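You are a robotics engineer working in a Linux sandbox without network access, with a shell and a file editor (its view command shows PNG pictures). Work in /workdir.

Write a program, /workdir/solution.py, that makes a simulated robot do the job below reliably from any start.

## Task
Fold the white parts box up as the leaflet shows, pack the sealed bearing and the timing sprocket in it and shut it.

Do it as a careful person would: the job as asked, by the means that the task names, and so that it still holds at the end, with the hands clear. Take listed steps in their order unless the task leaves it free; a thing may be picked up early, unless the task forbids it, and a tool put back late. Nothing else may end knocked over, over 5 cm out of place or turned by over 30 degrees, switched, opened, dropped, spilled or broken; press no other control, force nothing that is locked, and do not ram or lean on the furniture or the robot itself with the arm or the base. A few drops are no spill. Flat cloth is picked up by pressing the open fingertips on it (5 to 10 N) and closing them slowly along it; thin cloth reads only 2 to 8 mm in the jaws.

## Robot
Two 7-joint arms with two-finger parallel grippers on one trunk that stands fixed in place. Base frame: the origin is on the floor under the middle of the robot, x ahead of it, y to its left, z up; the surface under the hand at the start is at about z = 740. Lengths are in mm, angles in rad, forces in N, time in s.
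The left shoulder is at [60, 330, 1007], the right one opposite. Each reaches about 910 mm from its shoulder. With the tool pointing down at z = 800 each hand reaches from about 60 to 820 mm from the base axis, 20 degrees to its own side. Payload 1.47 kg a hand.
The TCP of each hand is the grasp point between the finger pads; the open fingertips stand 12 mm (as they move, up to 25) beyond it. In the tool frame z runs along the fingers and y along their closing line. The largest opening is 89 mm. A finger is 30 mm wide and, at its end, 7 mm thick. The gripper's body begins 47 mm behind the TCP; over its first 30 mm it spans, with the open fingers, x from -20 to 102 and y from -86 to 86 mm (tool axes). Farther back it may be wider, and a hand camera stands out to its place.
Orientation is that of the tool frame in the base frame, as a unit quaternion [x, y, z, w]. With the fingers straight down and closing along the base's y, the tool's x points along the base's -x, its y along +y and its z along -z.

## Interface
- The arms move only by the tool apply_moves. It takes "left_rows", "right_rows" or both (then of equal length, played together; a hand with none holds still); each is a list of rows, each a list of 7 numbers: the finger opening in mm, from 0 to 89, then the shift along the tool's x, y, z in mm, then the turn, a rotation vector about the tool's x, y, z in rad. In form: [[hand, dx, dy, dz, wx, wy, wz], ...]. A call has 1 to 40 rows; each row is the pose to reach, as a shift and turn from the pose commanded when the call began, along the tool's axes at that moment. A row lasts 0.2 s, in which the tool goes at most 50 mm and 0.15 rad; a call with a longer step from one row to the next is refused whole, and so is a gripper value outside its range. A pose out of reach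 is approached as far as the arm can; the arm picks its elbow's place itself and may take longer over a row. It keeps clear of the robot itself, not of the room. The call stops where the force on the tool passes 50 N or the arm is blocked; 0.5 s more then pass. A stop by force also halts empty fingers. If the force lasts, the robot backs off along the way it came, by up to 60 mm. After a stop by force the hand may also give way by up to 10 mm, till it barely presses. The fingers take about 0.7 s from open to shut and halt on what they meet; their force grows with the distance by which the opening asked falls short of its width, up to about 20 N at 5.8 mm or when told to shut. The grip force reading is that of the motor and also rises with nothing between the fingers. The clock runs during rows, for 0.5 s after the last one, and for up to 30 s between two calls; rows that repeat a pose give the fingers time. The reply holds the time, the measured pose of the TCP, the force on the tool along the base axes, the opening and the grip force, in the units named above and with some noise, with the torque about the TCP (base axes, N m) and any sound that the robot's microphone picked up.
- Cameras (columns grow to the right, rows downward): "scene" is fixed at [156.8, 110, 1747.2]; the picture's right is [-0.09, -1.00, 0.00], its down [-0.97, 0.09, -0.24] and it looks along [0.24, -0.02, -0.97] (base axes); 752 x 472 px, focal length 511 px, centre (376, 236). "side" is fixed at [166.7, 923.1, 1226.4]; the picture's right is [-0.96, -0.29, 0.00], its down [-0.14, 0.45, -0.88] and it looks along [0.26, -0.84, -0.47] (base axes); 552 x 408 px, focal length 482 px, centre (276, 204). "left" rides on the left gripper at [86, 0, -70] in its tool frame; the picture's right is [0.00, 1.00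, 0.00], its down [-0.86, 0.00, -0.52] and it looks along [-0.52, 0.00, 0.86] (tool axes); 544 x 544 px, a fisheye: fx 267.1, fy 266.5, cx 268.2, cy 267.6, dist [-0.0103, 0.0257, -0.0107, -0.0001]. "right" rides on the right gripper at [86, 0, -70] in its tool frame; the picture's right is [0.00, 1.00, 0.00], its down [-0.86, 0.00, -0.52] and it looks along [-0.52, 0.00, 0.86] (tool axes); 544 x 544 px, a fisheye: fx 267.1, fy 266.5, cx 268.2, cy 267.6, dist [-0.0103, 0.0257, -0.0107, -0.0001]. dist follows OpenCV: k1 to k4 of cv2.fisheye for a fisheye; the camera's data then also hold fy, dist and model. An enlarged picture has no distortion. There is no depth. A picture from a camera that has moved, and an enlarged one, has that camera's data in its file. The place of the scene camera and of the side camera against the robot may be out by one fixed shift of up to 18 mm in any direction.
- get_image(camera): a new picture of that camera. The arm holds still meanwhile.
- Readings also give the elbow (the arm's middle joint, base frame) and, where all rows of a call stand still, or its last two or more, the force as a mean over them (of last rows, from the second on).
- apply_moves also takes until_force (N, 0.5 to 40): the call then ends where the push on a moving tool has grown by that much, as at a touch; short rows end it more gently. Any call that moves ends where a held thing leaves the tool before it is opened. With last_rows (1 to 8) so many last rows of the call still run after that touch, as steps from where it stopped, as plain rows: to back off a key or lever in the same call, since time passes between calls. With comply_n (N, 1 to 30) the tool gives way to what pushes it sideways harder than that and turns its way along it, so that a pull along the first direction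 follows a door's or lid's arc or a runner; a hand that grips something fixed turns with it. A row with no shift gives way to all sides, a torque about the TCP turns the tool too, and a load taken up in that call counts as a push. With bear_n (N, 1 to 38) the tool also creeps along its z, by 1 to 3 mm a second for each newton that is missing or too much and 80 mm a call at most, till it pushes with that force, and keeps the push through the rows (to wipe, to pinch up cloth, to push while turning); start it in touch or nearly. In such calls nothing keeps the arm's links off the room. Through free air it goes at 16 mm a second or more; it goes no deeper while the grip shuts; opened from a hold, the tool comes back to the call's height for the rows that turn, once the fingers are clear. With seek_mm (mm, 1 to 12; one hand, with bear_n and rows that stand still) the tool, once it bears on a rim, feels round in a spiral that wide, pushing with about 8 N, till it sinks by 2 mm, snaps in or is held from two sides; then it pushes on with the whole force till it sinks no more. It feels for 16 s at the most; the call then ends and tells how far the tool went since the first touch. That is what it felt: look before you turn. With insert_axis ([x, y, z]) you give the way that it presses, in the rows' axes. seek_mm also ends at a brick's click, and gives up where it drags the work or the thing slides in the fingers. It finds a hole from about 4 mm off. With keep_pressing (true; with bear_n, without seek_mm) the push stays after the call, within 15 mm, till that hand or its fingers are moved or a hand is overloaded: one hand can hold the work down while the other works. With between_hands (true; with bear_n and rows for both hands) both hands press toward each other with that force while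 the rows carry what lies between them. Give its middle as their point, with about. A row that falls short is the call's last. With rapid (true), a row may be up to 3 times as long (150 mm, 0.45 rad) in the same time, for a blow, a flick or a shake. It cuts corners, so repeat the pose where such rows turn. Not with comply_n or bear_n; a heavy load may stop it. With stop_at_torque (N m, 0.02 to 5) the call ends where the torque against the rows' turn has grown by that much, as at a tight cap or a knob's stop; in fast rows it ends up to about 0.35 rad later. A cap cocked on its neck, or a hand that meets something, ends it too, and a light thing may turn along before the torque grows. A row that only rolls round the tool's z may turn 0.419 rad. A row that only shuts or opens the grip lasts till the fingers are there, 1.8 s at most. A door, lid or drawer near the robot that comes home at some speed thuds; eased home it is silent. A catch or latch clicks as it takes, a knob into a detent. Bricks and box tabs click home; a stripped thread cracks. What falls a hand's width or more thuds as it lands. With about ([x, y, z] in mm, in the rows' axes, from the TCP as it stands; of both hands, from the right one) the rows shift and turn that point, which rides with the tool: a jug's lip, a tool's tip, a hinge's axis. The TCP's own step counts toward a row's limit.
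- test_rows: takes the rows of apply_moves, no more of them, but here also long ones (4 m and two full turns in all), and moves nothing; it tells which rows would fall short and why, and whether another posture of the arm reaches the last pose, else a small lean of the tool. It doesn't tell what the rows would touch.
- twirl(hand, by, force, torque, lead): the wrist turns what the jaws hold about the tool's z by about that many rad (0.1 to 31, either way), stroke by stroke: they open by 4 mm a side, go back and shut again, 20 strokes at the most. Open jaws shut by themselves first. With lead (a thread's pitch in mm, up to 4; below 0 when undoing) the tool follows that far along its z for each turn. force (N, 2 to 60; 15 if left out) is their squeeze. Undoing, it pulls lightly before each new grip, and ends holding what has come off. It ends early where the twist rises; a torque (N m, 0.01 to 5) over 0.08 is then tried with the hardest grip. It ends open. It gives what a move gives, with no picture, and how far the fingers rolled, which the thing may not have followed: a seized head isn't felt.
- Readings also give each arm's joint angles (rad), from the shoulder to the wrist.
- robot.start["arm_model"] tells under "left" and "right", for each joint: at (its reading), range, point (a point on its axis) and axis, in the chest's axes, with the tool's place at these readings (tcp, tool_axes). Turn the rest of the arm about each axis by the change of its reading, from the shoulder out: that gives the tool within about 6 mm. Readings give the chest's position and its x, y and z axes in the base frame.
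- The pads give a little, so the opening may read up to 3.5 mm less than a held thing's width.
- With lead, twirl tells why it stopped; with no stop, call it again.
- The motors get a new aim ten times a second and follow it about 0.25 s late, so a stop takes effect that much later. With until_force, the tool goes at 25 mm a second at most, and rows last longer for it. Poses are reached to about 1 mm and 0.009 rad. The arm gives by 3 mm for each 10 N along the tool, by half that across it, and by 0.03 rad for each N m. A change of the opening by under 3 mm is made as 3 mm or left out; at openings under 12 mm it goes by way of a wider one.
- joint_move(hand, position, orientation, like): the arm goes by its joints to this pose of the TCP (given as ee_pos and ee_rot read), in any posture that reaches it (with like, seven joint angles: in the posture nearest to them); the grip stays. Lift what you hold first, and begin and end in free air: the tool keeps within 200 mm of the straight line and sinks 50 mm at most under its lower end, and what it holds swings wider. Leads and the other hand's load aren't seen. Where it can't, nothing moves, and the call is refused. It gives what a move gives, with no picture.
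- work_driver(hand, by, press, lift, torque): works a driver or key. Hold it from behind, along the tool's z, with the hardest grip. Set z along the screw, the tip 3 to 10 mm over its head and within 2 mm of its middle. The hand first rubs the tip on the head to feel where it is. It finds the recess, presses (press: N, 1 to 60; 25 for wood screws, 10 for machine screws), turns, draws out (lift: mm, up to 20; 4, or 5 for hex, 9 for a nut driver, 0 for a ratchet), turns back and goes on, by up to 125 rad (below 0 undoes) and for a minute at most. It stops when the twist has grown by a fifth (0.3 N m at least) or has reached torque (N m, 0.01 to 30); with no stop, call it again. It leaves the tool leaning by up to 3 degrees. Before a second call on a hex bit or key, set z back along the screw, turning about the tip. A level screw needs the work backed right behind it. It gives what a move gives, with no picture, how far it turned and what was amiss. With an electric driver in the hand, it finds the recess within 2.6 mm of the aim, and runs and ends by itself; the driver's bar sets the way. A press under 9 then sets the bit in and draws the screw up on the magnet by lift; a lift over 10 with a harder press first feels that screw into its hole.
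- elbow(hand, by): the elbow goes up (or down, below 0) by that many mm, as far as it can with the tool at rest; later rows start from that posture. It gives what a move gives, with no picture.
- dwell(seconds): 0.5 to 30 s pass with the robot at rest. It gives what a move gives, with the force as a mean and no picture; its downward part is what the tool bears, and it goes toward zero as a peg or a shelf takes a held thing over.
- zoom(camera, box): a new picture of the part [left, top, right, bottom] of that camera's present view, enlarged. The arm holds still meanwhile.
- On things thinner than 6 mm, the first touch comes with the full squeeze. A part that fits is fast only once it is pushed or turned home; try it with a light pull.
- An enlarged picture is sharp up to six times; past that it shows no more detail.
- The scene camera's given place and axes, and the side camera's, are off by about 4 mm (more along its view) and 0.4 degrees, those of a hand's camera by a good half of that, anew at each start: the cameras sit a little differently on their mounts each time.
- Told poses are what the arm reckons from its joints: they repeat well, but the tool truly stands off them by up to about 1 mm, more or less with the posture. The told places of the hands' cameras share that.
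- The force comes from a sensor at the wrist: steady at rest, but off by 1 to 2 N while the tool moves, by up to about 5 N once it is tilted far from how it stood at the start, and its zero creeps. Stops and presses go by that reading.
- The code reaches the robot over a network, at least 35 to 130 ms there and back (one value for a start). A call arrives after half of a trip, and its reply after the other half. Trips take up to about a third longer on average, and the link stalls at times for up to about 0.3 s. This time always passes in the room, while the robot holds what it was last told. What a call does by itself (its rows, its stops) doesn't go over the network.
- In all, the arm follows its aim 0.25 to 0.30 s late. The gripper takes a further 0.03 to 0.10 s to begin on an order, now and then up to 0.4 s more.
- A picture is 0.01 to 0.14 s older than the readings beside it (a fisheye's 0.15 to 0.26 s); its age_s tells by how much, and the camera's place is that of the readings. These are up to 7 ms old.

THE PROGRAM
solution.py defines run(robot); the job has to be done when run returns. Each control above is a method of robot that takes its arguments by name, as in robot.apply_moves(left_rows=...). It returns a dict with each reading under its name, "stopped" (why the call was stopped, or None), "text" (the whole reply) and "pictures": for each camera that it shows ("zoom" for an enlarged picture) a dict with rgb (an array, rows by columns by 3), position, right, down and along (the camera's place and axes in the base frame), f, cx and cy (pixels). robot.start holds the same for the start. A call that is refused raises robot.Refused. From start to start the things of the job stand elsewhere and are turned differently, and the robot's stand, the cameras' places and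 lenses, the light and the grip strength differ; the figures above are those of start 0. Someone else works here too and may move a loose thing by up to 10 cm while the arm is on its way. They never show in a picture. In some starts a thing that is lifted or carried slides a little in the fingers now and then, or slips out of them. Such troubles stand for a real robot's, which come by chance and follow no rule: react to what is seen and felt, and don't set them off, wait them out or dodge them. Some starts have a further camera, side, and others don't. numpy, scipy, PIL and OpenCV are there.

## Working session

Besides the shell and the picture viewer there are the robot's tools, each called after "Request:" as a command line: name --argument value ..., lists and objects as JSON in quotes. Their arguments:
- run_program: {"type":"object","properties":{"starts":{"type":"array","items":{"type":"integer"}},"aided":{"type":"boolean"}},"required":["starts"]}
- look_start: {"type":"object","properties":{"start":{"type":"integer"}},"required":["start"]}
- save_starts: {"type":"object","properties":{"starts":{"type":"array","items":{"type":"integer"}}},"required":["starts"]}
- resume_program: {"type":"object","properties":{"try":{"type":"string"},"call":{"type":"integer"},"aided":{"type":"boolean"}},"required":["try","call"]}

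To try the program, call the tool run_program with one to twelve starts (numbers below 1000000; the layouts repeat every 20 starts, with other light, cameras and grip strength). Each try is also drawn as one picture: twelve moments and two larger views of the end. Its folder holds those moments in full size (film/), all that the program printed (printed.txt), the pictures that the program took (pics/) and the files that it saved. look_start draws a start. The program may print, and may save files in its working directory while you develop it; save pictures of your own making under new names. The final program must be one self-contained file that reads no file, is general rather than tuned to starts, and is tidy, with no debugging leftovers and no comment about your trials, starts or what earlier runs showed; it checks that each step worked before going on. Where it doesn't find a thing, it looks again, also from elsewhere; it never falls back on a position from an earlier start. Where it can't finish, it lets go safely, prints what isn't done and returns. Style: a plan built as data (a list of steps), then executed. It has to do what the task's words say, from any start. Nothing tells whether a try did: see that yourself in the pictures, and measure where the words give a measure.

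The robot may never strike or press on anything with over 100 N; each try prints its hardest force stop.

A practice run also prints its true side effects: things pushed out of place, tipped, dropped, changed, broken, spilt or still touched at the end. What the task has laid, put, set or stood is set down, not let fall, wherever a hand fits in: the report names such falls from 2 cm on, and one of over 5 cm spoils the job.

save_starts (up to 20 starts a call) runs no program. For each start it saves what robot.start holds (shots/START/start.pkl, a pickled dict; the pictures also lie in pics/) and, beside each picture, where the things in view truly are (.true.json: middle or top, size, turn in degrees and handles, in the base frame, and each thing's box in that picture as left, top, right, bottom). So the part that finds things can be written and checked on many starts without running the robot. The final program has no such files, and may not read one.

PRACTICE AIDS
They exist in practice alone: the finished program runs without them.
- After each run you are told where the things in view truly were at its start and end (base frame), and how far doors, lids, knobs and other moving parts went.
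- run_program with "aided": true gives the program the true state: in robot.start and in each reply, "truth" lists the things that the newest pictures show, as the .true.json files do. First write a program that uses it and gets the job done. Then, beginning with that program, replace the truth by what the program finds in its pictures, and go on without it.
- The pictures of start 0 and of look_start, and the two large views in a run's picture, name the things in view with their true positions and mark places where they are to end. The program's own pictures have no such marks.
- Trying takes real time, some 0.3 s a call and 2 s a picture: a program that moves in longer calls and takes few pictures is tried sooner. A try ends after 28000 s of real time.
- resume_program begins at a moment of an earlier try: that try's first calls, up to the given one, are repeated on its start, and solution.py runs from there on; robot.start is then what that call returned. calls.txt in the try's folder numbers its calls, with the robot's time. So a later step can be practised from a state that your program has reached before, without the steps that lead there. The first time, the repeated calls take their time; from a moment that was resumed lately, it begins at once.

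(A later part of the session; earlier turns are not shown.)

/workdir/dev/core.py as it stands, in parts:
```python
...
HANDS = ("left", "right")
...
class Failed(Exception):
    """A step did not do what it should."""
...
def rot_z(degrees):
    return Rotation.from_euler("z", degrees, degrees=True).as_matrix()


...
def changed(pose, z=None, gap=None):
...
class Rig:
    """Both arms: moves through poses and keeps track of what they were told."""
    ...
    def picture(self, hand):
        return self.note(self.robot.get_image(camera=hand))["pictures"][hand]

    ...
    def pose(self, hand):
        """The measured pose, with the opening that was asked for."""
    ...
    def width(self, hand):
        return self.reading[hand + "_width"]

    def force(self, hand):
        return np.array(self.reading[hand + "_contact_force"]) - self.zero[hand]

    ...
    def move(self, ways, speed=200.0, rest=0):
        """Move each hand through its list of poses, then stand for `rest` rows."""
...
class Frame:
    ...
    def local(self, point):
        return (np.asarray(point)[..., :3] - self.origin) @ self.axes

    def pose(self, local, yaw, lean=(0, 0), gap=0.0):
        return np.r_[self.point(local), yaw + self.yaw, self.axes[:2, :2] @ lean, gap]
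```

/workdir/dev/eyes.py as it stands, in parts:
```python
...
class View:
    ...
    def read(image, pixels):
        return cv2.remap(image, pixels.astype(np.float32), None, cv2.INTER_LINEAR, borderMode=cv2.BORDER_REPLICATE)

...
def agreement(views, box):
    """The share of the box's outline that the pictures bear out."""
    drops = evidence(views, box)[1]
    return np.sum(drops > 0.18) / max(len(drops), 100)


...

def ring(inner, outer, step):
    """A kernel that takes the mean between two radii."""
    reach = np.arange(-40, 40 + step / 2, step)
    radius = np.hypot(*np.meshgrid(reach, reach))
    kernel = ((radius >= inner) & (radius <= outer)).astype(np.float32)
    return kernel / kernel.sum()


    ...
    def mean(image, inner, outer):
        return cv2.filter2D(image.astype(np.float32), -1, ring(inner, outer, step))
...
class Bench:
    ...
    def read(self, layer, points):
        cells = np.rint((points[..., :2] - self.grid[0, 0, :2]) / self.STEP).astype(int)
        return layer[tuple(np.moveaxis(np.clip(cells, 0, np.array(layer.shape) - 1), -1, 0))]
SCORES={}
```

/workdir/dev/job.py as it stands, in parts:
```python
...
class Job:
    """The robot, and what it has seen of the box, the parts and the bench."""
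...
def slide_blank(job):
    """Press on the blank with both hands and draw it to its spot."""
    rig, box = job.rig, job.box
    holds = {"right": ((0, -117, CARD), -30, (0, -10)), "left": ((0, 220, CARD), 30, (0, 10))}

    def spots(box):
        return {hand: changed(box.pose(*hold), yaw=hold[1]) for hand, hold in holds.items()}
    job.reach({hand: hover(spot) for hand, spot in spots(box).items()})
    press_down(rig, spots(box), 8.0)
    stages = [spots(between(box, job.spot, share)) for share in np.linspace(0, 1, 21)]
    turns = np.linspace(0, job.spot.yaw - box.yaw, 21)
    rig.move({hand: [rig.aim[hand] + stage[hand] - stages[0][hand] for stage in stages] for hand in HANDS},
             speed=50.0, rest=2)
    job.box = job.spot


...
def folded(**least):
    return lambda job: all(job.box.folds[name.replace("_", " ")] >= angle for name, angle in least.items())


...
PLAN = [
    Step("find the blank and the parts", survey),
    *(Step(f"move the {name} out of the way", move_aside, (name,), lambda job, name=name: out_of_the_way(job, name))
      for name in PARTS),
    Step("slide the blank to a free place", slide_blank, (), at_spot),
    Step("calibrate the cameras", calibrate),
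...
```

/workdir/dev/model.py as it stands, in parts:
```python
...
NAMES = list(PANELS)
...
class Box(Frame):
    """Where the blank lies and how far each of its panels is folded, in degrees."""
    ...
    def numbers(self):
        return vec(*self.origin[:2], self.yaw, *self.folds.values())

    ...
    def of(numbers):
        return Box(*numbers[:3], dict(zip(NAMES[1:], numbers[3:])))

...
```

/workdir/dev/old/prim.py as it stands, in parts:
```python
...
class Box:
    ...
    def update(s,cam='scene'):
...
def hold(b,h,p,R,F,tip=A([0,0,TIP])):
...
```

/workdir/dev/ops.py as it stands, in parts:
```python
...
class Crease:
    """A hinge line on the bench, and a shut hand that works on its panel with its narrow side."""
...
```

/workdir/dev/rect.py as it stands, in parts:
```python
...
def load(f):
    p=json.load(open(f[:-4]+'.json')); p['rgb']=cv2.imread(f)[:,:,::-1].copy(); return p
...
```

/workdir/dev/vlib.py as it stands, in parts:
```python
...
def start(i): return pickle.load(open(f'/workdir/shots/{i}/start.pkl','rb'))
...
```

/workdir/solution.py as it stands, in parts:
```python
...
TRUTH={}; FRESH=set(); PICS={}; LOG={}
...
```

```bash
cd /workdir/dev; python3 - <<'E'
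s=open('eyes.py').read()
s=s.replace('''def ring(inner''','''def track(views, box, expected):
    return box.folded(expected)


def ring(inner''')
s=s.replace("SCORES={}\n","")
open('eyes.py','w').write(s)
E
cat > dbg.py <<'E'


import pickle
np.set_printoptions(precision=1, suppress=True, linewidth=220)
SCORES={}; TRUTH={}; FRESH=set(); REC=[]; STATE={}; CUR={'step':'','job':None}
TN={'near side':'left side','far side':'right side','near front ear':'left front ear','far front ear':'right front ear','near back ear':'left back ear','far back ear':'right back ear','front wall':'front wall','wall top':'wall top','inner wall':'inner wall','back wall':'back wall','lid':'lid','near wing':'left lid wing','far wing':'right lid wing','flap':'lid flap'}
SHORT=dict(zip(TN,'S- S+ Ef- Ef+ Eb- Eb+ F T I B L W- W+ P'.split()))
PN={'bearing':'sealed bearing','sprocket':'timing sprocket'}
OUT=[]
def say(*a,loud=False):
    t=' '.join(f'{x:.1f}' if isinstance(x,float) else str(x) for x in a)
    with open('log.txt','a') as f: f.write(t+'\n')
    if loud: print(t[:200])
def LOG(tag,*a):
    if tag=='STEP':
        CUR['step']=a[0]; say(f"== {a[0]} t={CUR['job'].rig.reading['clock']:.0f} call={CUR['calls']}"); snapshot()
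    elif tag=='TROUBLE': say('TROUBLE',CUR['step'],':',*a,loud=True)
    else: say('  ',tag,*a)
def snapshot():
    j=CUR['job']
    STATE[CUR['step']]=(CUR['calls'],pickle.dumps(dict(aim=j.rig.aim,zero=j.rig.zero,clicks=j.rig.clicks,cams={h:(c.mount,c.tint) for h,c in j.cameras.items()},box=j.box and j.box.numbers(),spot=j.spot and j.spot.numbers(),parts=j.parts)))
    pickle.dump(STATE,open('state.pkl','wb'))
_note=Rig.note; _check=Rig.check; _jinit=Job.__init__; _views=Job.views; _track=track; _confirm=Job.confirm; _survey=survey; _cal=calibrate
CUR['calls']=0
def note(s,r):
    CUR['calls']+=1
    for l in r.get('text','').split('\n'):
        if l and not l.startswith(('clock','left_','right_','chest','left joints','right joints','taken')) and 'as was asked' not in l and 'f, cx and cy' not in l: say('  MSG',l[:200])
    tr=r.get('truth')
    if tr and r.get('pictures'):
        if isinstance(tr,dict): tr=tr['things']
        for t in tr:
            n=t['name'].replace('white parts box','').strip() or 'box'
            TRUTH[n]=t; FRESH.add(n)
    return _note(s,r)
def check(s,r,hands):
    try: _check(s,r,hands)
    except Failed:
        b=CUR['job'].box
        for h in hands: say('  FAIL',h,b.local(s.pose(h)) if b else '',s.pose(h),s.force(h),np.array(s.reading[h+'_joint angles']))
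        raise
def jinit(s,robot):
    _jinit(s,robot); CUR['job']=s
    if 'RESUME' in globals():
        import base64
        step,(calls,d)=pickle.loads(base64.b64decode(RESUME)); d=pickle.loads(d); CUR['calls']=calls
        s.rig.aim,s.rig.zero,s.rig.clicks,s.parts=d['aim'],d['zero'],d['clicks'],d['parts']
        for h,(m,t) in d['cams'].items(): s.cameras[h].mount[:]=m; s.cameras[h].tint=t
        s.box=Box.of(d['box']); s.spot=Box.of(d['spot'])
        k=[p.what for p in PLAN].index(step); del PLAN[:k]
    if 'UNTIL' in globals(): del PLAN[[p.what for p in PLAN].index(UNTIL)+1:]
def true_box(old):
    T=TRUTH
    if 'box' not in FRESH: return None
    yaw=T['box']['yaw']
    n=[(k,p) for k,p in {'front wall':(0,-91.5),'back wall':(0,91.5),'left side':(-86.5,0),'right side':(86.5,0)}.items() if k in FRESH]
    ax=[np.degrees(np.arctan2(T[k]['axis'][1],T[k]['axis'][0])) for k,_ in n]
    ax=[(a-yaw+45)%90-45+yaw for a in ax]; yaw=np.mean(ax+[yaw])
    o=np.mean([np.array(T[k]['pivot'][:2])-rot_z(yaw)[:2,:2]@p for k,p in n]+[T['box']['centre'][:2]],0)
    return Box(*o,yaw,{k:T[v]['now'] if v in FRESH else old.folds[k] for k,v in TN.items()})
def angles(b,fresh=True):
    return ' '.join(f"{SHORT[k]}{'=' if TN[k] in FRESH or not fresh else '?'}{b.folds[k]:.0f}" for k in TN if abs(b.folds[k])>.6)
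def views(s,hands=HANDS):
    FRESH.clear(); v=_views(s,hands); t=s.box and true_box(s.box)
    REC.append(dict(step=CUR['step'],t=s.rig.reading['clock'],hands=list(hands),pics=[dict(x.picture,rgb=cv2.imencode('.png',np.asarray(x.picture['rgb']))[1]) for x in v],mounts=[x.mount.copy() for x in v],tints=[x.camera.tint for x in v],
        box=s.box and s.box.numbers(),true=t and t.numbers(),fresh=[k for k in TN if TN[k] in FRESH],parts={k:TRUTH[n]['centre'] for k,n in PN.items() if n in FRESH},kind=''))
    with open('looks.pkl','ab') as f:
        if len(REC)>1: pickle.dump(REC[-2],f)
    return v
def track(views,box,expected):
    REC[-1].update(kind='look',expected=expected)
    b=_track(views,box,expected); t=true_box(box.folded(expected))
    if t:
        say('   true',t.numbers()[:3],angles(t),*[f"{k[0]}{t.local(TRUTH[n]['centre'])}" for k,n in PN.items() if n in FRESH],'tilt',TRUTH['box']['tilt'])
        if USE_TRUTH: return t
    if b:
        say('   seen',b.numbers()[:3],angles(b,False),f'agree {agreement(views,b):.2f}')
        if t:
            e=(b.numbers()-t.numbers()); bad={SHORT[k]:round(x) for k,x in zip(NAMES[1:],e[3:]) if abs(x)>4 and TN[k] in FRESH}
            if bad or abs(e[:3]).max()>2: say('   VISION ERR',e[:3],bad)
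    else: say('   LOST')
    with open('last.pkl','wb') as f: pickle.dump(REC[-1],f)
    return b
def confirm(s,hands):
    v=s.views(hands); REC[-1]['kind']='confirm'; a=agreement(v,s.box); t=true_box(s.box)
    moved=t and np.linalg.norm(t.origin-s.box.origin)
    say('   confirm',f'{a:.2f}','moved',moved)
    if (moved or 0)>8 if USE_TRUTH else a<0.3: raise Failed('the box has been moved')
def after(f):
    def g(job):
        f(job); t=true_box(job.box); say('   got',job.box.numbers()[:3],'true',t and t.numbers()[:3],'spot',job.spot.origin[0],job.parts,*[c.mount for c in job.cameras.values()])
        if USE_TRUTH and t: job.box=t
    return g
for p in PLAN:
    if p.act in (survey,calibrate): p.act=after(p.act)
def PEEK(job,tag):
    rig,b=job.rig,job.box; t=None
    if PEEKS and (PEEKS is True or any(k in CUR['step'] for k in PEEKS)):
        FRESH.clear(); rig.note(rig.robot.get_image(camera='side' if 'side' in rig.robot.start.get('pictures',{}) else 'scene')); t=true_box(b)
    say('  ',tag,'|',*[f"{h[0].upper()} {b.local(rig.pose(h))} F{rig.force(h)@b.axes} w{rig.width(h):.0f}" for h in HANDS],'|',*((angles(t),b.local(t.origin)[:2],TRUTH['box']['tilt']) if t else ()))
Rig.note=note; Rig.check=check; Job.__init__=jinit; Job.views=views; Job.confirm=confirm
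_run=run
def run(robot):
    try: _run(robot)
    finally:
        with open('looks.pkl','ab') as f:
            if REC: pickle.dump(REC[-1],f)
        say('END t=',CUR['job'].rig.reading['clock'])
E
cat > mk <<'E'
#!/usr/bin/env python3
# mk [-r RUNDIR 'step words'] [NAME=value ...]
import sys,glob,os,pickle,base64
os.chdir('/workdir/dev'); a=sys.argv[1:]; pre='USE_TRUTH=False\nPEEKS=False\n'
if a and a[0]=='-r':
    st=pickle.load(open(f'/workdir/runs/{a[1]}/state.pkl','rb'))
    k=[x for x in st if a[2] in x][0]; pre+='RESUME=%r\n'%base64.b64encode(pickle.dumps((k,st[k]))).decode(); print(a[1],k,'call',st[k][0]); a=a[3:]
extra=[x for x in a if x.endswith('.py')]
pre+=''.join(x+'\n' for x in a if x not in extra)
open('../solution.py','w').write(''.join(open(f).read() for f in ('core.py','model.py','eyes.py','ops.py','job.py'))+'\n'+pre+''.join(open(f).read() for f in ['dbg.py']+extra))
E
./mk USE_TRUTH=True PEEKS=True; cd /workdir; python3 -c "import solution; print([p.what for p in solution.PLAN])"; python3 -m pyflakes solution.py 2>/dev/null | head; python3 - <<'E'
import pickle; s=pickle.load(open('/workdir/shots/7/start.pkl','rb')); print(s.keys()); print(s['text'][:300])
E
```

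```text
['find the blank and the parts', 'move the bearing out of the way', 'move the sprocket out of the way', 'slide the blank to a free place', 'calibrate the cameras', 'fold the near side', 'fold the far side', 'fold the near front ear', 'fold the far front ear', 'fold the near back ear', 'fold the far back ear', 'raise the front wall', 'roll the inner wall down', 'press the tabs home', 'fold the near wing', 'fold the far wing', 'fold the flap', 'raise the back wall and the lid', 'pack the bearing', 'pack the sprocket', 'shut the lid']
dict_keys(['stopped', 'text', 'clock', 'left_ee_pos', 'left_ee_rot', 'left_contact_force', 'left_torque', 'left_width', 'left_gripper_force', 'left_joint angles', 'left_elbow', 'right_ee_pos', 'right_ee_rot', 'right_contact_force', 'right_torque', 'right_width', 'right_gripper_force', 'right_joint angles', 'right_elbow', 'chest position', 'chest axes', 'pictures', 'arm_model'])
clock: 0.0
left_ee_pos: [450.3, 108.2, 1004.9]
left_ee_rot: [-0.001, 1.0, 0.0, 0.001]
left_contact_force: [0.0, 0.0, 0.0]
left_torque: [0.0, 0.0, 0.0]
left_width: 89.0
left_gripper_force: 0.0
left_joint angles: [0.473, -0.093, 0.042, 2.035, 0.003, 1.199, -2.627]
left_elbow: [81.0, 317.2, 1304.1]
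rig
```

```bash
cd /workdir/dev; cat > mock.py <<'E'
import sys,os,pickle,copy; sys.path.insert(0,'/workdir'); os.makedirs('/tmp/mock',exist_ok=True); os.chdir('/tmp/mock')
for f in ('log.txt','looks.pkl'):
    if os.path.exists(f): os.remove(f)
import numpy as np, solution as S
from scipy.spatial.transform import Rotation as R
n=sys.argv[1] if len(sys.argv)>1 else '8'
L=pickle.load(open(f'/workdir/runs/050_start{n}/looks.pkl','rb'))
class Robot:
    class Refused(Exception): pass
    def __init__(s):
        s.start=pickle.load(open(f'/workdir/shots/{n}/start.pkl','rb')); s.r={k:v for k,v in s.start.items() if k!='pictures'}; s.r['text']=''; s.k=0; s.calls=0; s.pics=0
    def out(s,t): s.r['clock']+=t+.1; s.calls+=1; return dict(s.r)
    def apply_moves(s,**kw):
        for k,rows in kw.items():
            h=k[:-5]; p=np.array(s.r[h+'_ee_pos']); q=R.from_quat(s.r[h+'_ee_rot']); a=np.zeros(7); assert 1<=len(rows)<=40
            for b in np.array(rows):
                d=np.linalg.norm(b[1:4]-a[1:4]); w=(R.from_rotvec(a[4:]).inv()*R.from_rotvec(b[4:])).as_rotvec()
                assert 0<=b[0]<=89 and d<=50 and (np.linalg.norm(w)<=.15 or (d<1e-6 and np.hypot(*w[:2])<1e-6 and abs(w[2])<.419)),(d,w); a=b
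            s.r[h+'_ee_pos']=list(p+q.apply(a[1:4])); s.r[h+'_ee_rot']=list((q*R.from_rotvec(a[4:])).as_quat()); s.r[h+'_width']=a[0]
        return s.out(.2*len(rows)+.5)
    def joint_move(s,hand,position,orientation,like):
        s.r[hand+'_ee_pos']=position; s.r[hand+'_ee_rot']=orientation; s.r[hand+'_joint angles']=like; return s.out(2)
    def dwell(s,seconds): return s.out(seconds)
    def get_image(s,camera):
        s.pics+=1
        if camera not in S.HANDS: return s.out(0)
        h,p,_=L[s.k%4]; s.k+=1; return dict(s.out(0),pictures={camera:p})
S.Crease.felt=lambda s:(5,0); S.Job.confirm=lambda s,h:None; S.is_holding=lambda r:True; S.Rig.bear=lambda s,w,**k:(s.move({h:[p] for h,(p,f) in w.items()},speed=20,rest=2),setattr(s,'clicks',s.clicks+(s.force('right')[0]==0 and 'tabs' in S.CUR['step'])),0)[2]
S._track=lambda v,b,e:b.folded(e); S.refine0=S.refine; fp=S.find_part
S.find_part=lambda v,n,m,h,b=None: fp(v,n,m,h,b) if b else (np.array(m) if h[0]>100 else None)
S.refine=lambda v,b,*a,**k: S.refine0(v,b,*a,**k) if 'find' in S.CUR['step'] else b
r=Robot(); S.run(r); print(r.r['clock'],r.calls,r.pics)
E
python3 mock.py 8; grep -E '^==|TROUBLE|got' /tmp/mock/log.txt
```

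```text
== find the blank and the parts t=0 call=0
   got [466.8  94.1  30.1] true None spot 480.0 {'bearing': array([ 447.8, -126.7]), 'sprocket': array([ 682. , -141.2])} [ 0.5  0.9 -2.2 -0.2  0.2  0.1] [ 1.6 -1.2  4.3  0.  -0.1 -0.3]
== move the bearing out of the way t=11 call=11
== move the sprocket out of the way t=44 call=36
== slide the blank to a free place t=44 call=36Traceback (most recent call last):
  File "/workdir/dev/mock.py", line 32, in <module>
    r=Robot(); S.run(r); print(r.r['clock'],r.calls,r.pics)
               ~~~~~^^^
  File "/workdir/solution.py", line 1358, in run
    try: _run(robot)
         ~~~~^^^^^^^
  File "/workdir/solution.py", line 1243, in run
    carry_out(job, step)
    ~~~~~~~~~^^^^^^^^^^^
  File "/workdir/solution.py", line 1226, in carry_out
    step.act(job, *step.args)
    ~~~~~~~~^^^^^^^^^^^^^^^^^
  File "/workdir/solution.py", line 904, in slide_blank
    job.reach({hand: hover(spot) for hand, spot in spots(box).items()})
                                                   ~~~~~^^^^^
  File "/workdir/solution.py", line 903, in spots
    return {hand: changed(box.pose(*hold), yaw=hold[1]) for hand, hold in holds.items()}
                  ~~~~~~~^^^^^^^^^^^^^^^^^^^^^^^^^^^^^^
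TypeError: changed() got an unexpected keyword argument 'yaw'
```

```bash
cd /workdir/dev; python3 - <<'E'
s=open('job.py').read()
s=s.replace("changed(box.pose(*hold), yaw=hold[1])","box.pose(*hold)").replace("    turns = np.linspace(0, job.spot.yaw - box.yaw, 21)\n","")
open('job.py','w').write(s)
E
./mk USE_TRUTH=True PEEKS=True; python3 mock.py 8; grep -E '^==|TROUBLE|got' /tmp/mock/log.txt
```

```text
The box is folded, packed and shut.
754.1000000000013 448 69
== find the blank and the parts t=0 call=0
   got [466.8  94.1  30.1] true None spot 480.0 {'bearing': array([ 447.8, -126.7]), 'sprocket': array([ 682. , -141.2])} [ 0.5  0.9 -2.2 -0.2  0.2  0.1] [ 1.6 -1.2  4.3  0.  -0.1 -0.3]
== move the bearing out of the way t=11 call=11
== move the sprocket out of the way t=44 call=36
== slide the blank to a free place t=44 call=36
== calibrate the cameras t=68 call=51
   got [480.   0.   0.] true None spot 480.0 {'bearing': array([ 408., -268.]), 'sprocket': array([ 682. , -141.2])} [ 0.5  0.9 -2.2 -0.2  0.2  0.1] [ 1.6 -1.2  4.3  0.  -0.1 -0.3]
== fold the near side t=78 call=61
== fold the far side t=135 call=88
== fold the near front ear t=193 call=115
== fold the far front ear t=226 call=133
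== fold the near back ear t=261 call=151
== fold the far back ear t=294 call=169
== raise the front wall t=328 call=187
== roll the inner wall down t=375 call=213
== press the tabs home t=417 call=250
== fold the near wing t=433 call=264
== fold the far wing t=484 call=291
== fold the flap t=534 call=318
== raise the back wall and the lid t=580 call=342
== pack the bearing t=634 call=368
== pack the sprocket t=668 call=393
== shut the lid t=703 call=418
```

Request:
run_program --starts '[14,8,2,13]' --aided true

```text
start 14: the program ran to its end; ended at 199 s after 122 calls; force stops 0; side effects: none; picture: runs/051_start14/film.png
truly, at the start (base frame, mm): white parts box middle [386.0, 69.0, 741.0], turned 8.0 degrees; sealed bearing middle [290.0, -230.0, 749.0], turned -171.0 degrees; white parts box inside top [386.0, 71.0, 743.0], turned 8.0 degrees; timing sprocket middle [499.0, -281.0, 750.0], turned 106.0 degrees; leaflet middle [644.0, 175.0, 873.0], turned -91.0 degrees; white parts box right side middle [497.0, 85.0, 741.0], turned to 0.0 degrees (shut 90.0, open 0.0); white parts box right back ear middle [481.0, 201.0, 741.0], turned to 0.0 degrees (shut 90.0, open 0.0); white parts box back wall middle [370.0, 186.0, 741.0], turned to -0.0 degrees (shut 90.0, open 0.0); white parts box right front ear middle [513.0, -31.0, 741.0], turned to -0.0 degrees (shut 90.0, open 0.0); white parts box front wall middle [402.0, -47.0, 741.0], turned to -0.0 degrees (shut 90.0, open 0.0); white parts box left side middle [275.0, 54.0, 741.0], turned to 0.0 degrees (shut 90.0, open 0.0); white parts box wall top middle [406.0, -75.0, 741.0], turned to -0.0 degrees (shut 90.0, open 0.0); white parts box left back ear middle [259.0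, 170.0, 741.0], turned to 0.0 degrees (shut 90.0, open 0.0); white parts box right lid wing middle [455.0, 314.0, 741.0], turned to 0.0 degrees (shut 90.0, open 0.0); white parts box lid middle [354.0, 297.0, 741.0], turned to 0.0 degrees (shut 90.0, open 0.0); white parts box inner wall middle [410.0, -103.0, 741.0], turned to 0.0 degrees (shut 90.0, open 0.0)
truly, at the end (base frame, mm): white parts box middle [359.0, 15.0, 741.0], turned 3.0 degrees; sealed bearing middle [295.0, -284.0, 749.0], turned -171.0 degrees; white parts box inside top [359.0, 17.0, 743.0], turned 3.0 degrees; timing sprocket middle [499.0, -281.0, 750.0], turned 106.0 degrees; white parts box left side middle [247.0, 9.0, 742.0], turned to 0.3 degrees (shut 90.0, open 0.0); white parts box back wall middle [354.0, 132.0, 742.0], turned to 0.0 degrees (shut 90.0, open 0.0); white parts box left front ear middle [253.0, -108.0, 742.0], turned to -0.0 degrees (shut 90.0, open 0.0); white parts box left back ear middle [242.0, 126.0, 742.0], turned to 0.0 degrees (shut 90.0, open 0.0); white parts box right back ear middle [465.0, 137.0, 742.0], turned to 0.1 degrees (shut 90.0, open 0.0); white parts box lid middle [348.0, 244.0, 742.0], turned to -0.0 degrees (shut 90.0, open 0.0); white parts box left lid wing middle [246.0, 242.0, 742.0], turned to 0.0 degrees (shut 90.0, open 0.0); white parts box right side middle [471.0, 21.0, 742.0], turned to 0.0 degrees (shut 90.0, open 0.0); white parts box right lid wing middle [450.0, 252.0, 742.0], turned to 0.0 degrees (shut 90.0, open 0.0); white parts box front wall middle [365.0, -102.0, 742.0], turned to 0.0 degrees (shut 90.0, open 0.0); white parts box wall top middle [367.0, -131.0, 742.0], turned to 0.1 degrees (shut 90.0, open 0.0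); white parts box inner wall middle [368.0, -160.0, 742.0], turned to -0.0 degrees (shut 90.0, open 0.0)
truly, parts that move: white parts box right side turns from 90 (shut) to 0 (open) degrees: 0 at the start, 0 to 0 on the way, 0 at the end; white parts box right back ear turns from 90 (shut) to 0 (open) degrees: 0 at the start, 0 to 0.1 on the way, 0.1 at the end; white parts box back wall turns from 90 (shut) to 0 (open) degrees: -0 at the start, -0 to -0 on the way, 0 at the end; white parts box right front ear turns from 90 (shut) to 0 (open) degrees: -0 at the start, -0 to -0 on the way, 0 at the end; white parts box front wall turns from 90 (shut) to 0 (open) degrees: -0 at the start, -0 to -0 on the way, 0 at the end; white parts box left side turns from 90 (shut) to 0 (open) degrees: 0 at the start, 0 to 0.4 on the way, 0.3 at the end; white parts box wall top turns from 90 (shut) to 0 (open) degrees: -0 at the start, -0 to 0.1 on the way, 0.1 at the end; white parts box left back ear turns from 90 (shut) to 0 (open) degrees: 0 at the start, 0 to 0 on the way, 0 at the end
TROUBLE fold the near side : the card's edge slid off the finger
Could not fold the near side: a move was cut short (out of reach).
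Not done: fold the near side; fold the far side; fold the near front ear; fold the far front ear; fold the near back ear; fold the far back ear; raise the front wall; roll the inner wall down; press the tabs home; fold the near wing; fold the far wing; fold the flap; raise the back wall and the lid; pack the bearing; pack the sprocket; shut the lid

start 8: the program ran to its end; ended at 625 s after 415 calls; force stops 0; side effects: none; picture: runs/051_start8/film.png
truly, at the start (base frame, mm): white parts box middle [466.0, 94.0, 741.0], turned 30.0 degrees; sealed bearing middle [449.0, -127.0, 749.0], turned -120.0 degrees; white parts box inside top [466.0, 96.0, 743.0], turned 30.0 degrees; timing sprocket middle [681.0, -139.0, 750.0], turned 62.0 degrees; white parts box right side middle [563.0, 151.0, 741.0], turned to -0.0 degrees (shut 90.0, open 0.0); white parts box right back ear middle [504.0, 252.0, 741.0], turned to 0.0 degrees (shut 90.0, open 0.0); leaflet middle [807.0, 268.0, 873.0], turned -81.0 degrees; white parts box left front ear middle [429.0, -64.0, 741.0], turned to -0.0 degrees (shut 90.0, open 0.0); white parts box right front ear middle [622.0, 50.0, 741.0], turned to -0.0 degrees (shut 90.0, open 0.0); white parts box back wall middle [407.0, 196.0, 741.0], turned to -0.0 degrees (shut 90.0, open 0.0); white parts box inner wall middle [555.0, -56.0, 741.0], turned to -0.0 degrees (shut 90.0, open 0.0); white parts box right lid wing middle [437.0, 347.0, 741.0], turned to 0.0 degrees (shut 90.0, open 0.0); white parts box wall top middle [540.0, -32.0, 741.0], turned to -0.0 degrees (shut 90.0, open 0.0); white parts box front wall middle [526.0, -7.0, 741.0], turned to -0.0 degrees (shut 90.0, open 0.0); white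 parts box lid middle [350.0, 292.0, 741.0], turned to 0.0 degrees (shut 90.0, open 0.0); white parts box left side middle [370.0, 38.0, 741.0], turned to 0.0 degrees (shut 90.0, open 0.0)
truly, at the end (base frame, mm): white parts box middle [441.0, -135.0, 748.0], turned -89.0 degrees; sealed bearing middle [409.0, -268.0, 749.0], turned -120.0 degrees; white parts box inside top [443.0, -135.0, 750.0], turned -89.0 degrees; timing sprocket middle [681.0, -139.0, 750.0], turned 62.0 degrees; white parts box inner wall middle [313.0, -138.0, 784.0], turned to 75.2 degrees (shut 90.0, open 0.0); white parts box left front ear middle [349.0, -75.0, 772.0], turned to 89.1 degrees (shut 90.0, open 0.0); white parts box right front ear middle [352.0, -199.0, 772.0], turned to 89.0 degrees (shut 90.0, open 0.0); white parts box left side middle [437.0, -44.0, 773.0], turned to 80.4 degrees (shut 90.0, open 0.0); white parts box right side middle [441.0, -226.0, 773.0], turned to 80.2 degrees (shut 90.0, open 0.0); white parts box wall top middle [300.0, -138.0, 761.0], turned to 33.5 degrees (shut 90.0, open 0.0); white parts box left back ear middle [526.0, -71.0, 784.0], turned to 88.6 degrees (shut 90.0, open 0.0); white parts box front wall middle [326.0, -138.0, 750.0], turned to 23.6 degrees (shut 90.0, open 0.0); white parts box right back ear middle [529.0, -196.0, 784.0], turned to 88.4 degrees (shut 90.0, open 0.0); white parts box back wall middle [558.0, -133.0, 756.0], turned to -0.4 degrees (shut 90.0, open 0.0); white parts box lid middle [670.0, -130.0, 762.0], turned to -0.9 degrees (shut 90.0, open 0.0); white parts box left lid wing middle [671.0, -28.0, 762.0], turned to 0.0 degrees (shut 90.0, open 0.0)
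truly, parts that move: white parts box right side turns from 90 (shut) to 0 (open) degrees: -0 at the start, -0 to 138.8 on the way, 80.2 at the end; white parts box right back ear turns from 90 (shut) to 0 (open) degrees: 0 at the start, -8.7 to 171.3 on the way, 88.4 at the end; white parts box left front ear turns from 90 (shut) to 0 (open) degrees: -0 at the start, -9.4 to 170.8 on the way, 89.1 at the end; white parts box right front ear turns from 90 (shut) to 0 (open) degrees: -0 at the start, -8.7 to 171.1 on the way, 89 at the end; white parts box back wall turns from 90 (shut) to 0 (open) degrees: -0 at the start, -4.1 to 1 on the way, -0.4 at the end; white parts box inner wall turns from 90 (shut) to 0 (open) degrees: -0 at the start, -0 to 129.8 on the way, 75.2 at the end; white parts box right lid wing turns from 90 (shut) to 0 (open) degrees: 0 at the start, 0 to 0 on the way, 0 at the end; white parts box wall top turns from 90 (shut) to 0 (open) degrees: -0 at the start, -0 to 60.8 on the way, 33.5 at the end
TROUBLE press the tabs home : the box has been moved
Could not press the tabs home: it did not hold after 4 attempts.
Not done: press the tabs home; fold the near wing; fold the far wing; fold the flap; raise the back wall and the lid; pack the bearing; pack the sprocket; shut the lid

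start 2: the program ran to its end; ended at 212 s after 125 calls; force stops 0; side effects: none; picture: runs/051_start2/film.png
truly, at the start (base frame, mm): white parts box middle [522.0, -58.0, 741.0], turned 9.0 degrees; sealed bearing middle [656.0, -306.0, 749.0], turned 4.0 degrees; white parts box inside top [522.0, -56.0, 743.0], turned 9.0 degrees; timing sprocket middle [668.0, -232.0, 750.0], turned -91.0 degrees; white parts box back wall middle [503.0, 58.0, 741.0], turned to -0.0 degrees (shut 90.0, open 0.0); white parts box lid middle [485.0, 169.0, 741.0], turned to 0.0 degrees (shut 90.0, open 0.0); white parts box right back ear middle [614.0, 76.0, 741.0], turned to 0.0 degrees (shut 90.0, open 0.0); white parts box right lid wing middle [585.0, 188.0, 741.0], turned to 0.0 degrees (shut 90.0, open 0.0); white parts box left back ear middle [393.0, 40.0, 741.0], turned to 0.0 degrees (shut 90.0, open 0.0); white parts box left lid wing middle [384.0, 156.0, 741.0], turned to 0.0 degrees (shut 90.0, open 0.0); white parts box right side middle [633.0, -40.0, 741.0], turned to 0.0 degrees (shut 90.0, open 0.0); white parts box left side middle [411.0, -76.0, 741.0], turned to 0.0 degrees (shut 90.0, open 0.0); white parts box lid flap middle [468.0, 275.0, 741.0], turned to 0.0 degrees (shut 90.0, open 0.0); white parts box front wall middle [541.0, -173.0, 741.0], turned to -0.0 degrees (shut 90.0, open 0.0); white parts box left front ear middle [430.0, -192.0, 741.0], turned to -0.0 degrees (shut 90.0, open 0.0); white parts box right front ear middle [651.0, -156.0, 741.0], turned to -0.0 degrees (shut 90.0, open 0.0)
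truly, at the end (base frame, mm): white parts box middle [506.0, 1.0, 742.0], turned 2.0 degrees; sealed bearing middle [656.0, -306.0, 749.0], turned 4.0 degrees; white parts box inside top [506.0, 3.0, 743.0], turned 2.0 degrees; timing sprocket middle [557.0, -327.0, 750.0], turned -91.0 degrees; white parts box left side middle [394.0, -2.0, 742.0], turned to 0.3 degrees (shut 90.0, open 0.0); white parts box back wall middle [502.0, 118.0, 742.0], turned to 0.0 degrees (shut 90.0, open 0.0); white parts box left front ear middle [397.0, -120.0, 742.0], turned to 0.0 degrees (shut 90.0, open 0.0); white parts box left back ear middle [390.0, 114.0, 742.0], turned to 0.0 degrees (shut 90.0, open 0.0); white parts box right back ear middle [614.0, 121.0, 742.0], turned to 0.0 degrees (shut 90.0, open 0.0); white parts box lid middle [499.0, 230.0, 742.0], turned to -0.0 degrees (shut 90.0, open 0.0); white parts box right side middle [618.0, 4.0, 742.0], turned to 0.0 degrees (shut 90.0, open 0.0); white parts box left lid wing middle [397.0, 231.0, 742.0], turned to 0.0 degrees (shut 90.0, open 0.0); white parts box front wall middle [509.0, -116.0, 742.0], turned to 0.0 degrees (shut 90.0, open 0.0); white parts box right lid wing middle [601.0, 237.0, 742.0], turned to 0.0 degrees (shut 90.0, open 0.0); white parts box wall top middle [510.0, -145.0, 742.0], turned to 0.1 degrees (shut 90.0, open 0.0); white parts box inner wall middle [511.0, -173.0, 742.0], turned to -0.0 degrees (shut 90.0, open 0.0)
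truly, parts that move: white parts box back wall turns from 90 (shut) to 0 (open) degrees: -0 at the start, -0 to -0 on the way, 0 at the end; white parts box lid turns from 90 (shut) to 0 (open) degrees: 0 at the start, 0 to 0 on the way, -0 at the end; white parts box right back ear turns from 90 (shut) to 0 (open) degrees: 0 at the start, 0 to 0 on the way, 0 at the end; white parts box right lid wing turns from 90 (shut) to 0 (open) degrees: 0 at the start, 0 to 0 on the way, 0 at the end; white parts box left back ear turns from 90 (shut) to 0 (open) degrees: 0 at the start, 0 to 0 on the way, 0 at the end; white parts box left lid wing turns from 90 (shut) to 0 (open) degrees: 0 at the start, 0 to 0 on the way, 0 at the end; white parts box right side turns from 90 (shut) to 0 (open) degrees: 0 at the start, 0 to 0 on the way, 0 at the end; white parts box left side turns from 90 (shut) to 0 (open) degrees: 0 at the start, 0 to 0.3 on the way, 0.3 at the end
TROUBLE fold the near side : the card's edge slid off the finger
Could not fold the near side: a move was cut short (out of reach).
Not done: fold the near side; fold the far side; fold the near front ear; fold the far front ear; fold the near back ear; fold the far back ear; raise the front wall; roll the inner wall down; press the tabs home; fold the near wing; fold the far wing; fold the flap; raise the back wall and the lid; pack the bearing; pack the sprocket; shut the lid

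start 13: the program ran to its end; ended at 243 s after 141 calls; force stops 0; side effects: none; picture: runs/051_start13/film.png
truly, at the start (base frame, mm): white parts box middle [535.0, 61.0, 741.0], turned -21.0 degrees; sealed bearing middle [541.0, -216.0, 749.0], turned -160.0 degrees; white parts box inside top [536.0, 63.0, 743.0], turned -21.0 degrees; timing sprocket middle [730.0, -181.0, 750.0], turned -112.0 degrees; white parts box left back ear middle [471.0, 210.0, 741.0], turned to 0.0 degrees (shut 90.0, open 0.0); white parts box left side middle [430.0, 101.0, 741.0], turned to 0.0 degrees (shut 90.0, open 0.0); white parts box back wall middle [576.0, 171.0, 741.0], turned to -0.0 degrees (shut 90.0, open 0.0); white parts box left lid wing middle [522.0, 315.0, 741.0], turned to 0.0 degrees (shut 90.0, open 0.0); white parts box inner wall middle [473.0, -102.0, 741.0], turned to 0.0 degrees (shut 90.0, open 0.0); white parts box left front ear middle [389.0, -9.0, 741.0], turned to -0.0 degrees (shut 90.0, open 0.0); white parts box wall top middle [483.0, -76.0, 741.0], turned to -0.0 degrees (shut 90.0, open 0.0); white parts box front wall middle [494.0, -49.0, 741.0], turned to -0.0 degrees (shut 90.0, open 0.0); white parts box lid middle [616.0, 276.0, 741.0], turned to 0.0 degrees (shut 90.0, open 0.0); white parts box right front ear middle [598.0, -88.0, 741.0], turned to -0.0 degrees (shut 90.0, open 0.0); white parts box right back ear middle [681.0, 131.0, 741.0], turned to 0.0 degrees (shut 90.0, open 0.0); white parts box right side middle [640.0, 22.0, 741.0], turned to 0.0 degrees (shut 90.0, open 0.0)
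truly, at the end (base frame, mm): white parts box middle [509.0, 9.0, 742.0], turned 1.0 degrees; sealed bearing middle [584.0, -268.0, 749.0], turned -159.0 degrees; white parts box inside top [509.0, 11.0, 743.0], turned 1.0 degrees; timing sprocket middle [730.0, -181.0, 750.0], turned -112.0 degrees; white parts box left side middle [397.0, 8.0, 742.0], turned to 0.0 degrees (shut 90.0, open 0.0); white parts box back wall middle [508.0, 127.0, 741.0], turned to -0.0 degrees (shut 90.0, open 0.0); white parts box left back ear middle [396.0, 125.0, 742.0], turned to 0.0 degrees (shut 90.0, open 0.0); white parts box left front ear middle [399.0, -110.0, 742.0], turned to 0.0 degrees (shut 90.0, open 0.0); white parts box right back ear middle [620.0, 128.0, 742.0], turned to 0.1 degrees (shut 90.0, open 0.0); white parts box lid middle [506.0, 239.0, 741.0], turned to -0.0 degrees (shut 90.0, open 0.0); white parts box right side middle [622.0, 11.0, 742.0], turned to 0.0 degrees (shut 90.0, open 0.0); white parts box left lid wing middle [404.0, 241.0, 742.0], turned to 0.0 degrees (shut 90.0, open 0.0); white parts box right lid wing middle [608.0, 243.0, 742.0], turned to 0.0 degrees (shut 90.0, open 0.0); white parts box front wall middle [511.0, -108.0, 742.0], turned to 0.0 degrees (shut 90.0, open 0.0); white parts box wall top middle [511.0, -137.0, 742.0], turned to 0.1 degrees (shut 90.0, open 0.0); white parts box inner wall middle [512.0, -165.0, 742.0], turned to -0.0 degrees (shut 90.0, open 0.0)
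truly, parts that move: white parts box left back ear turns from 90 (shut) to 0 (open) degrees: 0 at the start, 0 to 0 on the way, 0 at the end; white parts box left side turns from 90 (shut) to 0 (open) degrees: 0 at the start, 0 to 1.3 on the way, 0 at the end; white parts box back wall turns from 90 (shut) to 0 (open) degrees: -0 at the start, -0 to -0 on the way, -0 at the end; white parts box left lid wing turns from 90 (shut) to 0 (open) degrees: 0 at the start, 0 to 0 on the way, 0 at the end; white parts box inner wall turns from 90 (shut) to 0 (open) degrees: 0 at the start, 0 to 0 on the way, -0 at the end; white parts box left front ear turns from 90 (shut) to 0 (open) degrees: -0 at the start, -0 to -0 on the way, 0 at the end; white parts box wall top turns from 90 (shut) to 0 (open) degrees: -0 at the start, -0 to 0.1 on the way, 0.1 at the end; white parts box front wall turns from 90 (shut) to 0 (open) degrees: -0 at the start, -0 to -0 on the way, 0 at the end
TROUBLE fold the near side : the card's edge slid off the finger
Could not fold the near side: a move was cut short (out of reach).
Not done: fold the near side; fold the far side; fold the near front ear; fold the far front ear; fold the near back ear; fold the far back ear; raise the front wall; roll the inner wall down; press the tabs home; fold the near wing; fold the far wing; fold the flap; raise the back wall and the lid; pack the bearing; pack the sprocket; shut the lid
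```

```bash
ls /workdir/runs | tail -5
```

```text
050_start8
051_start13
051_start14
051_start2
051_start8
```

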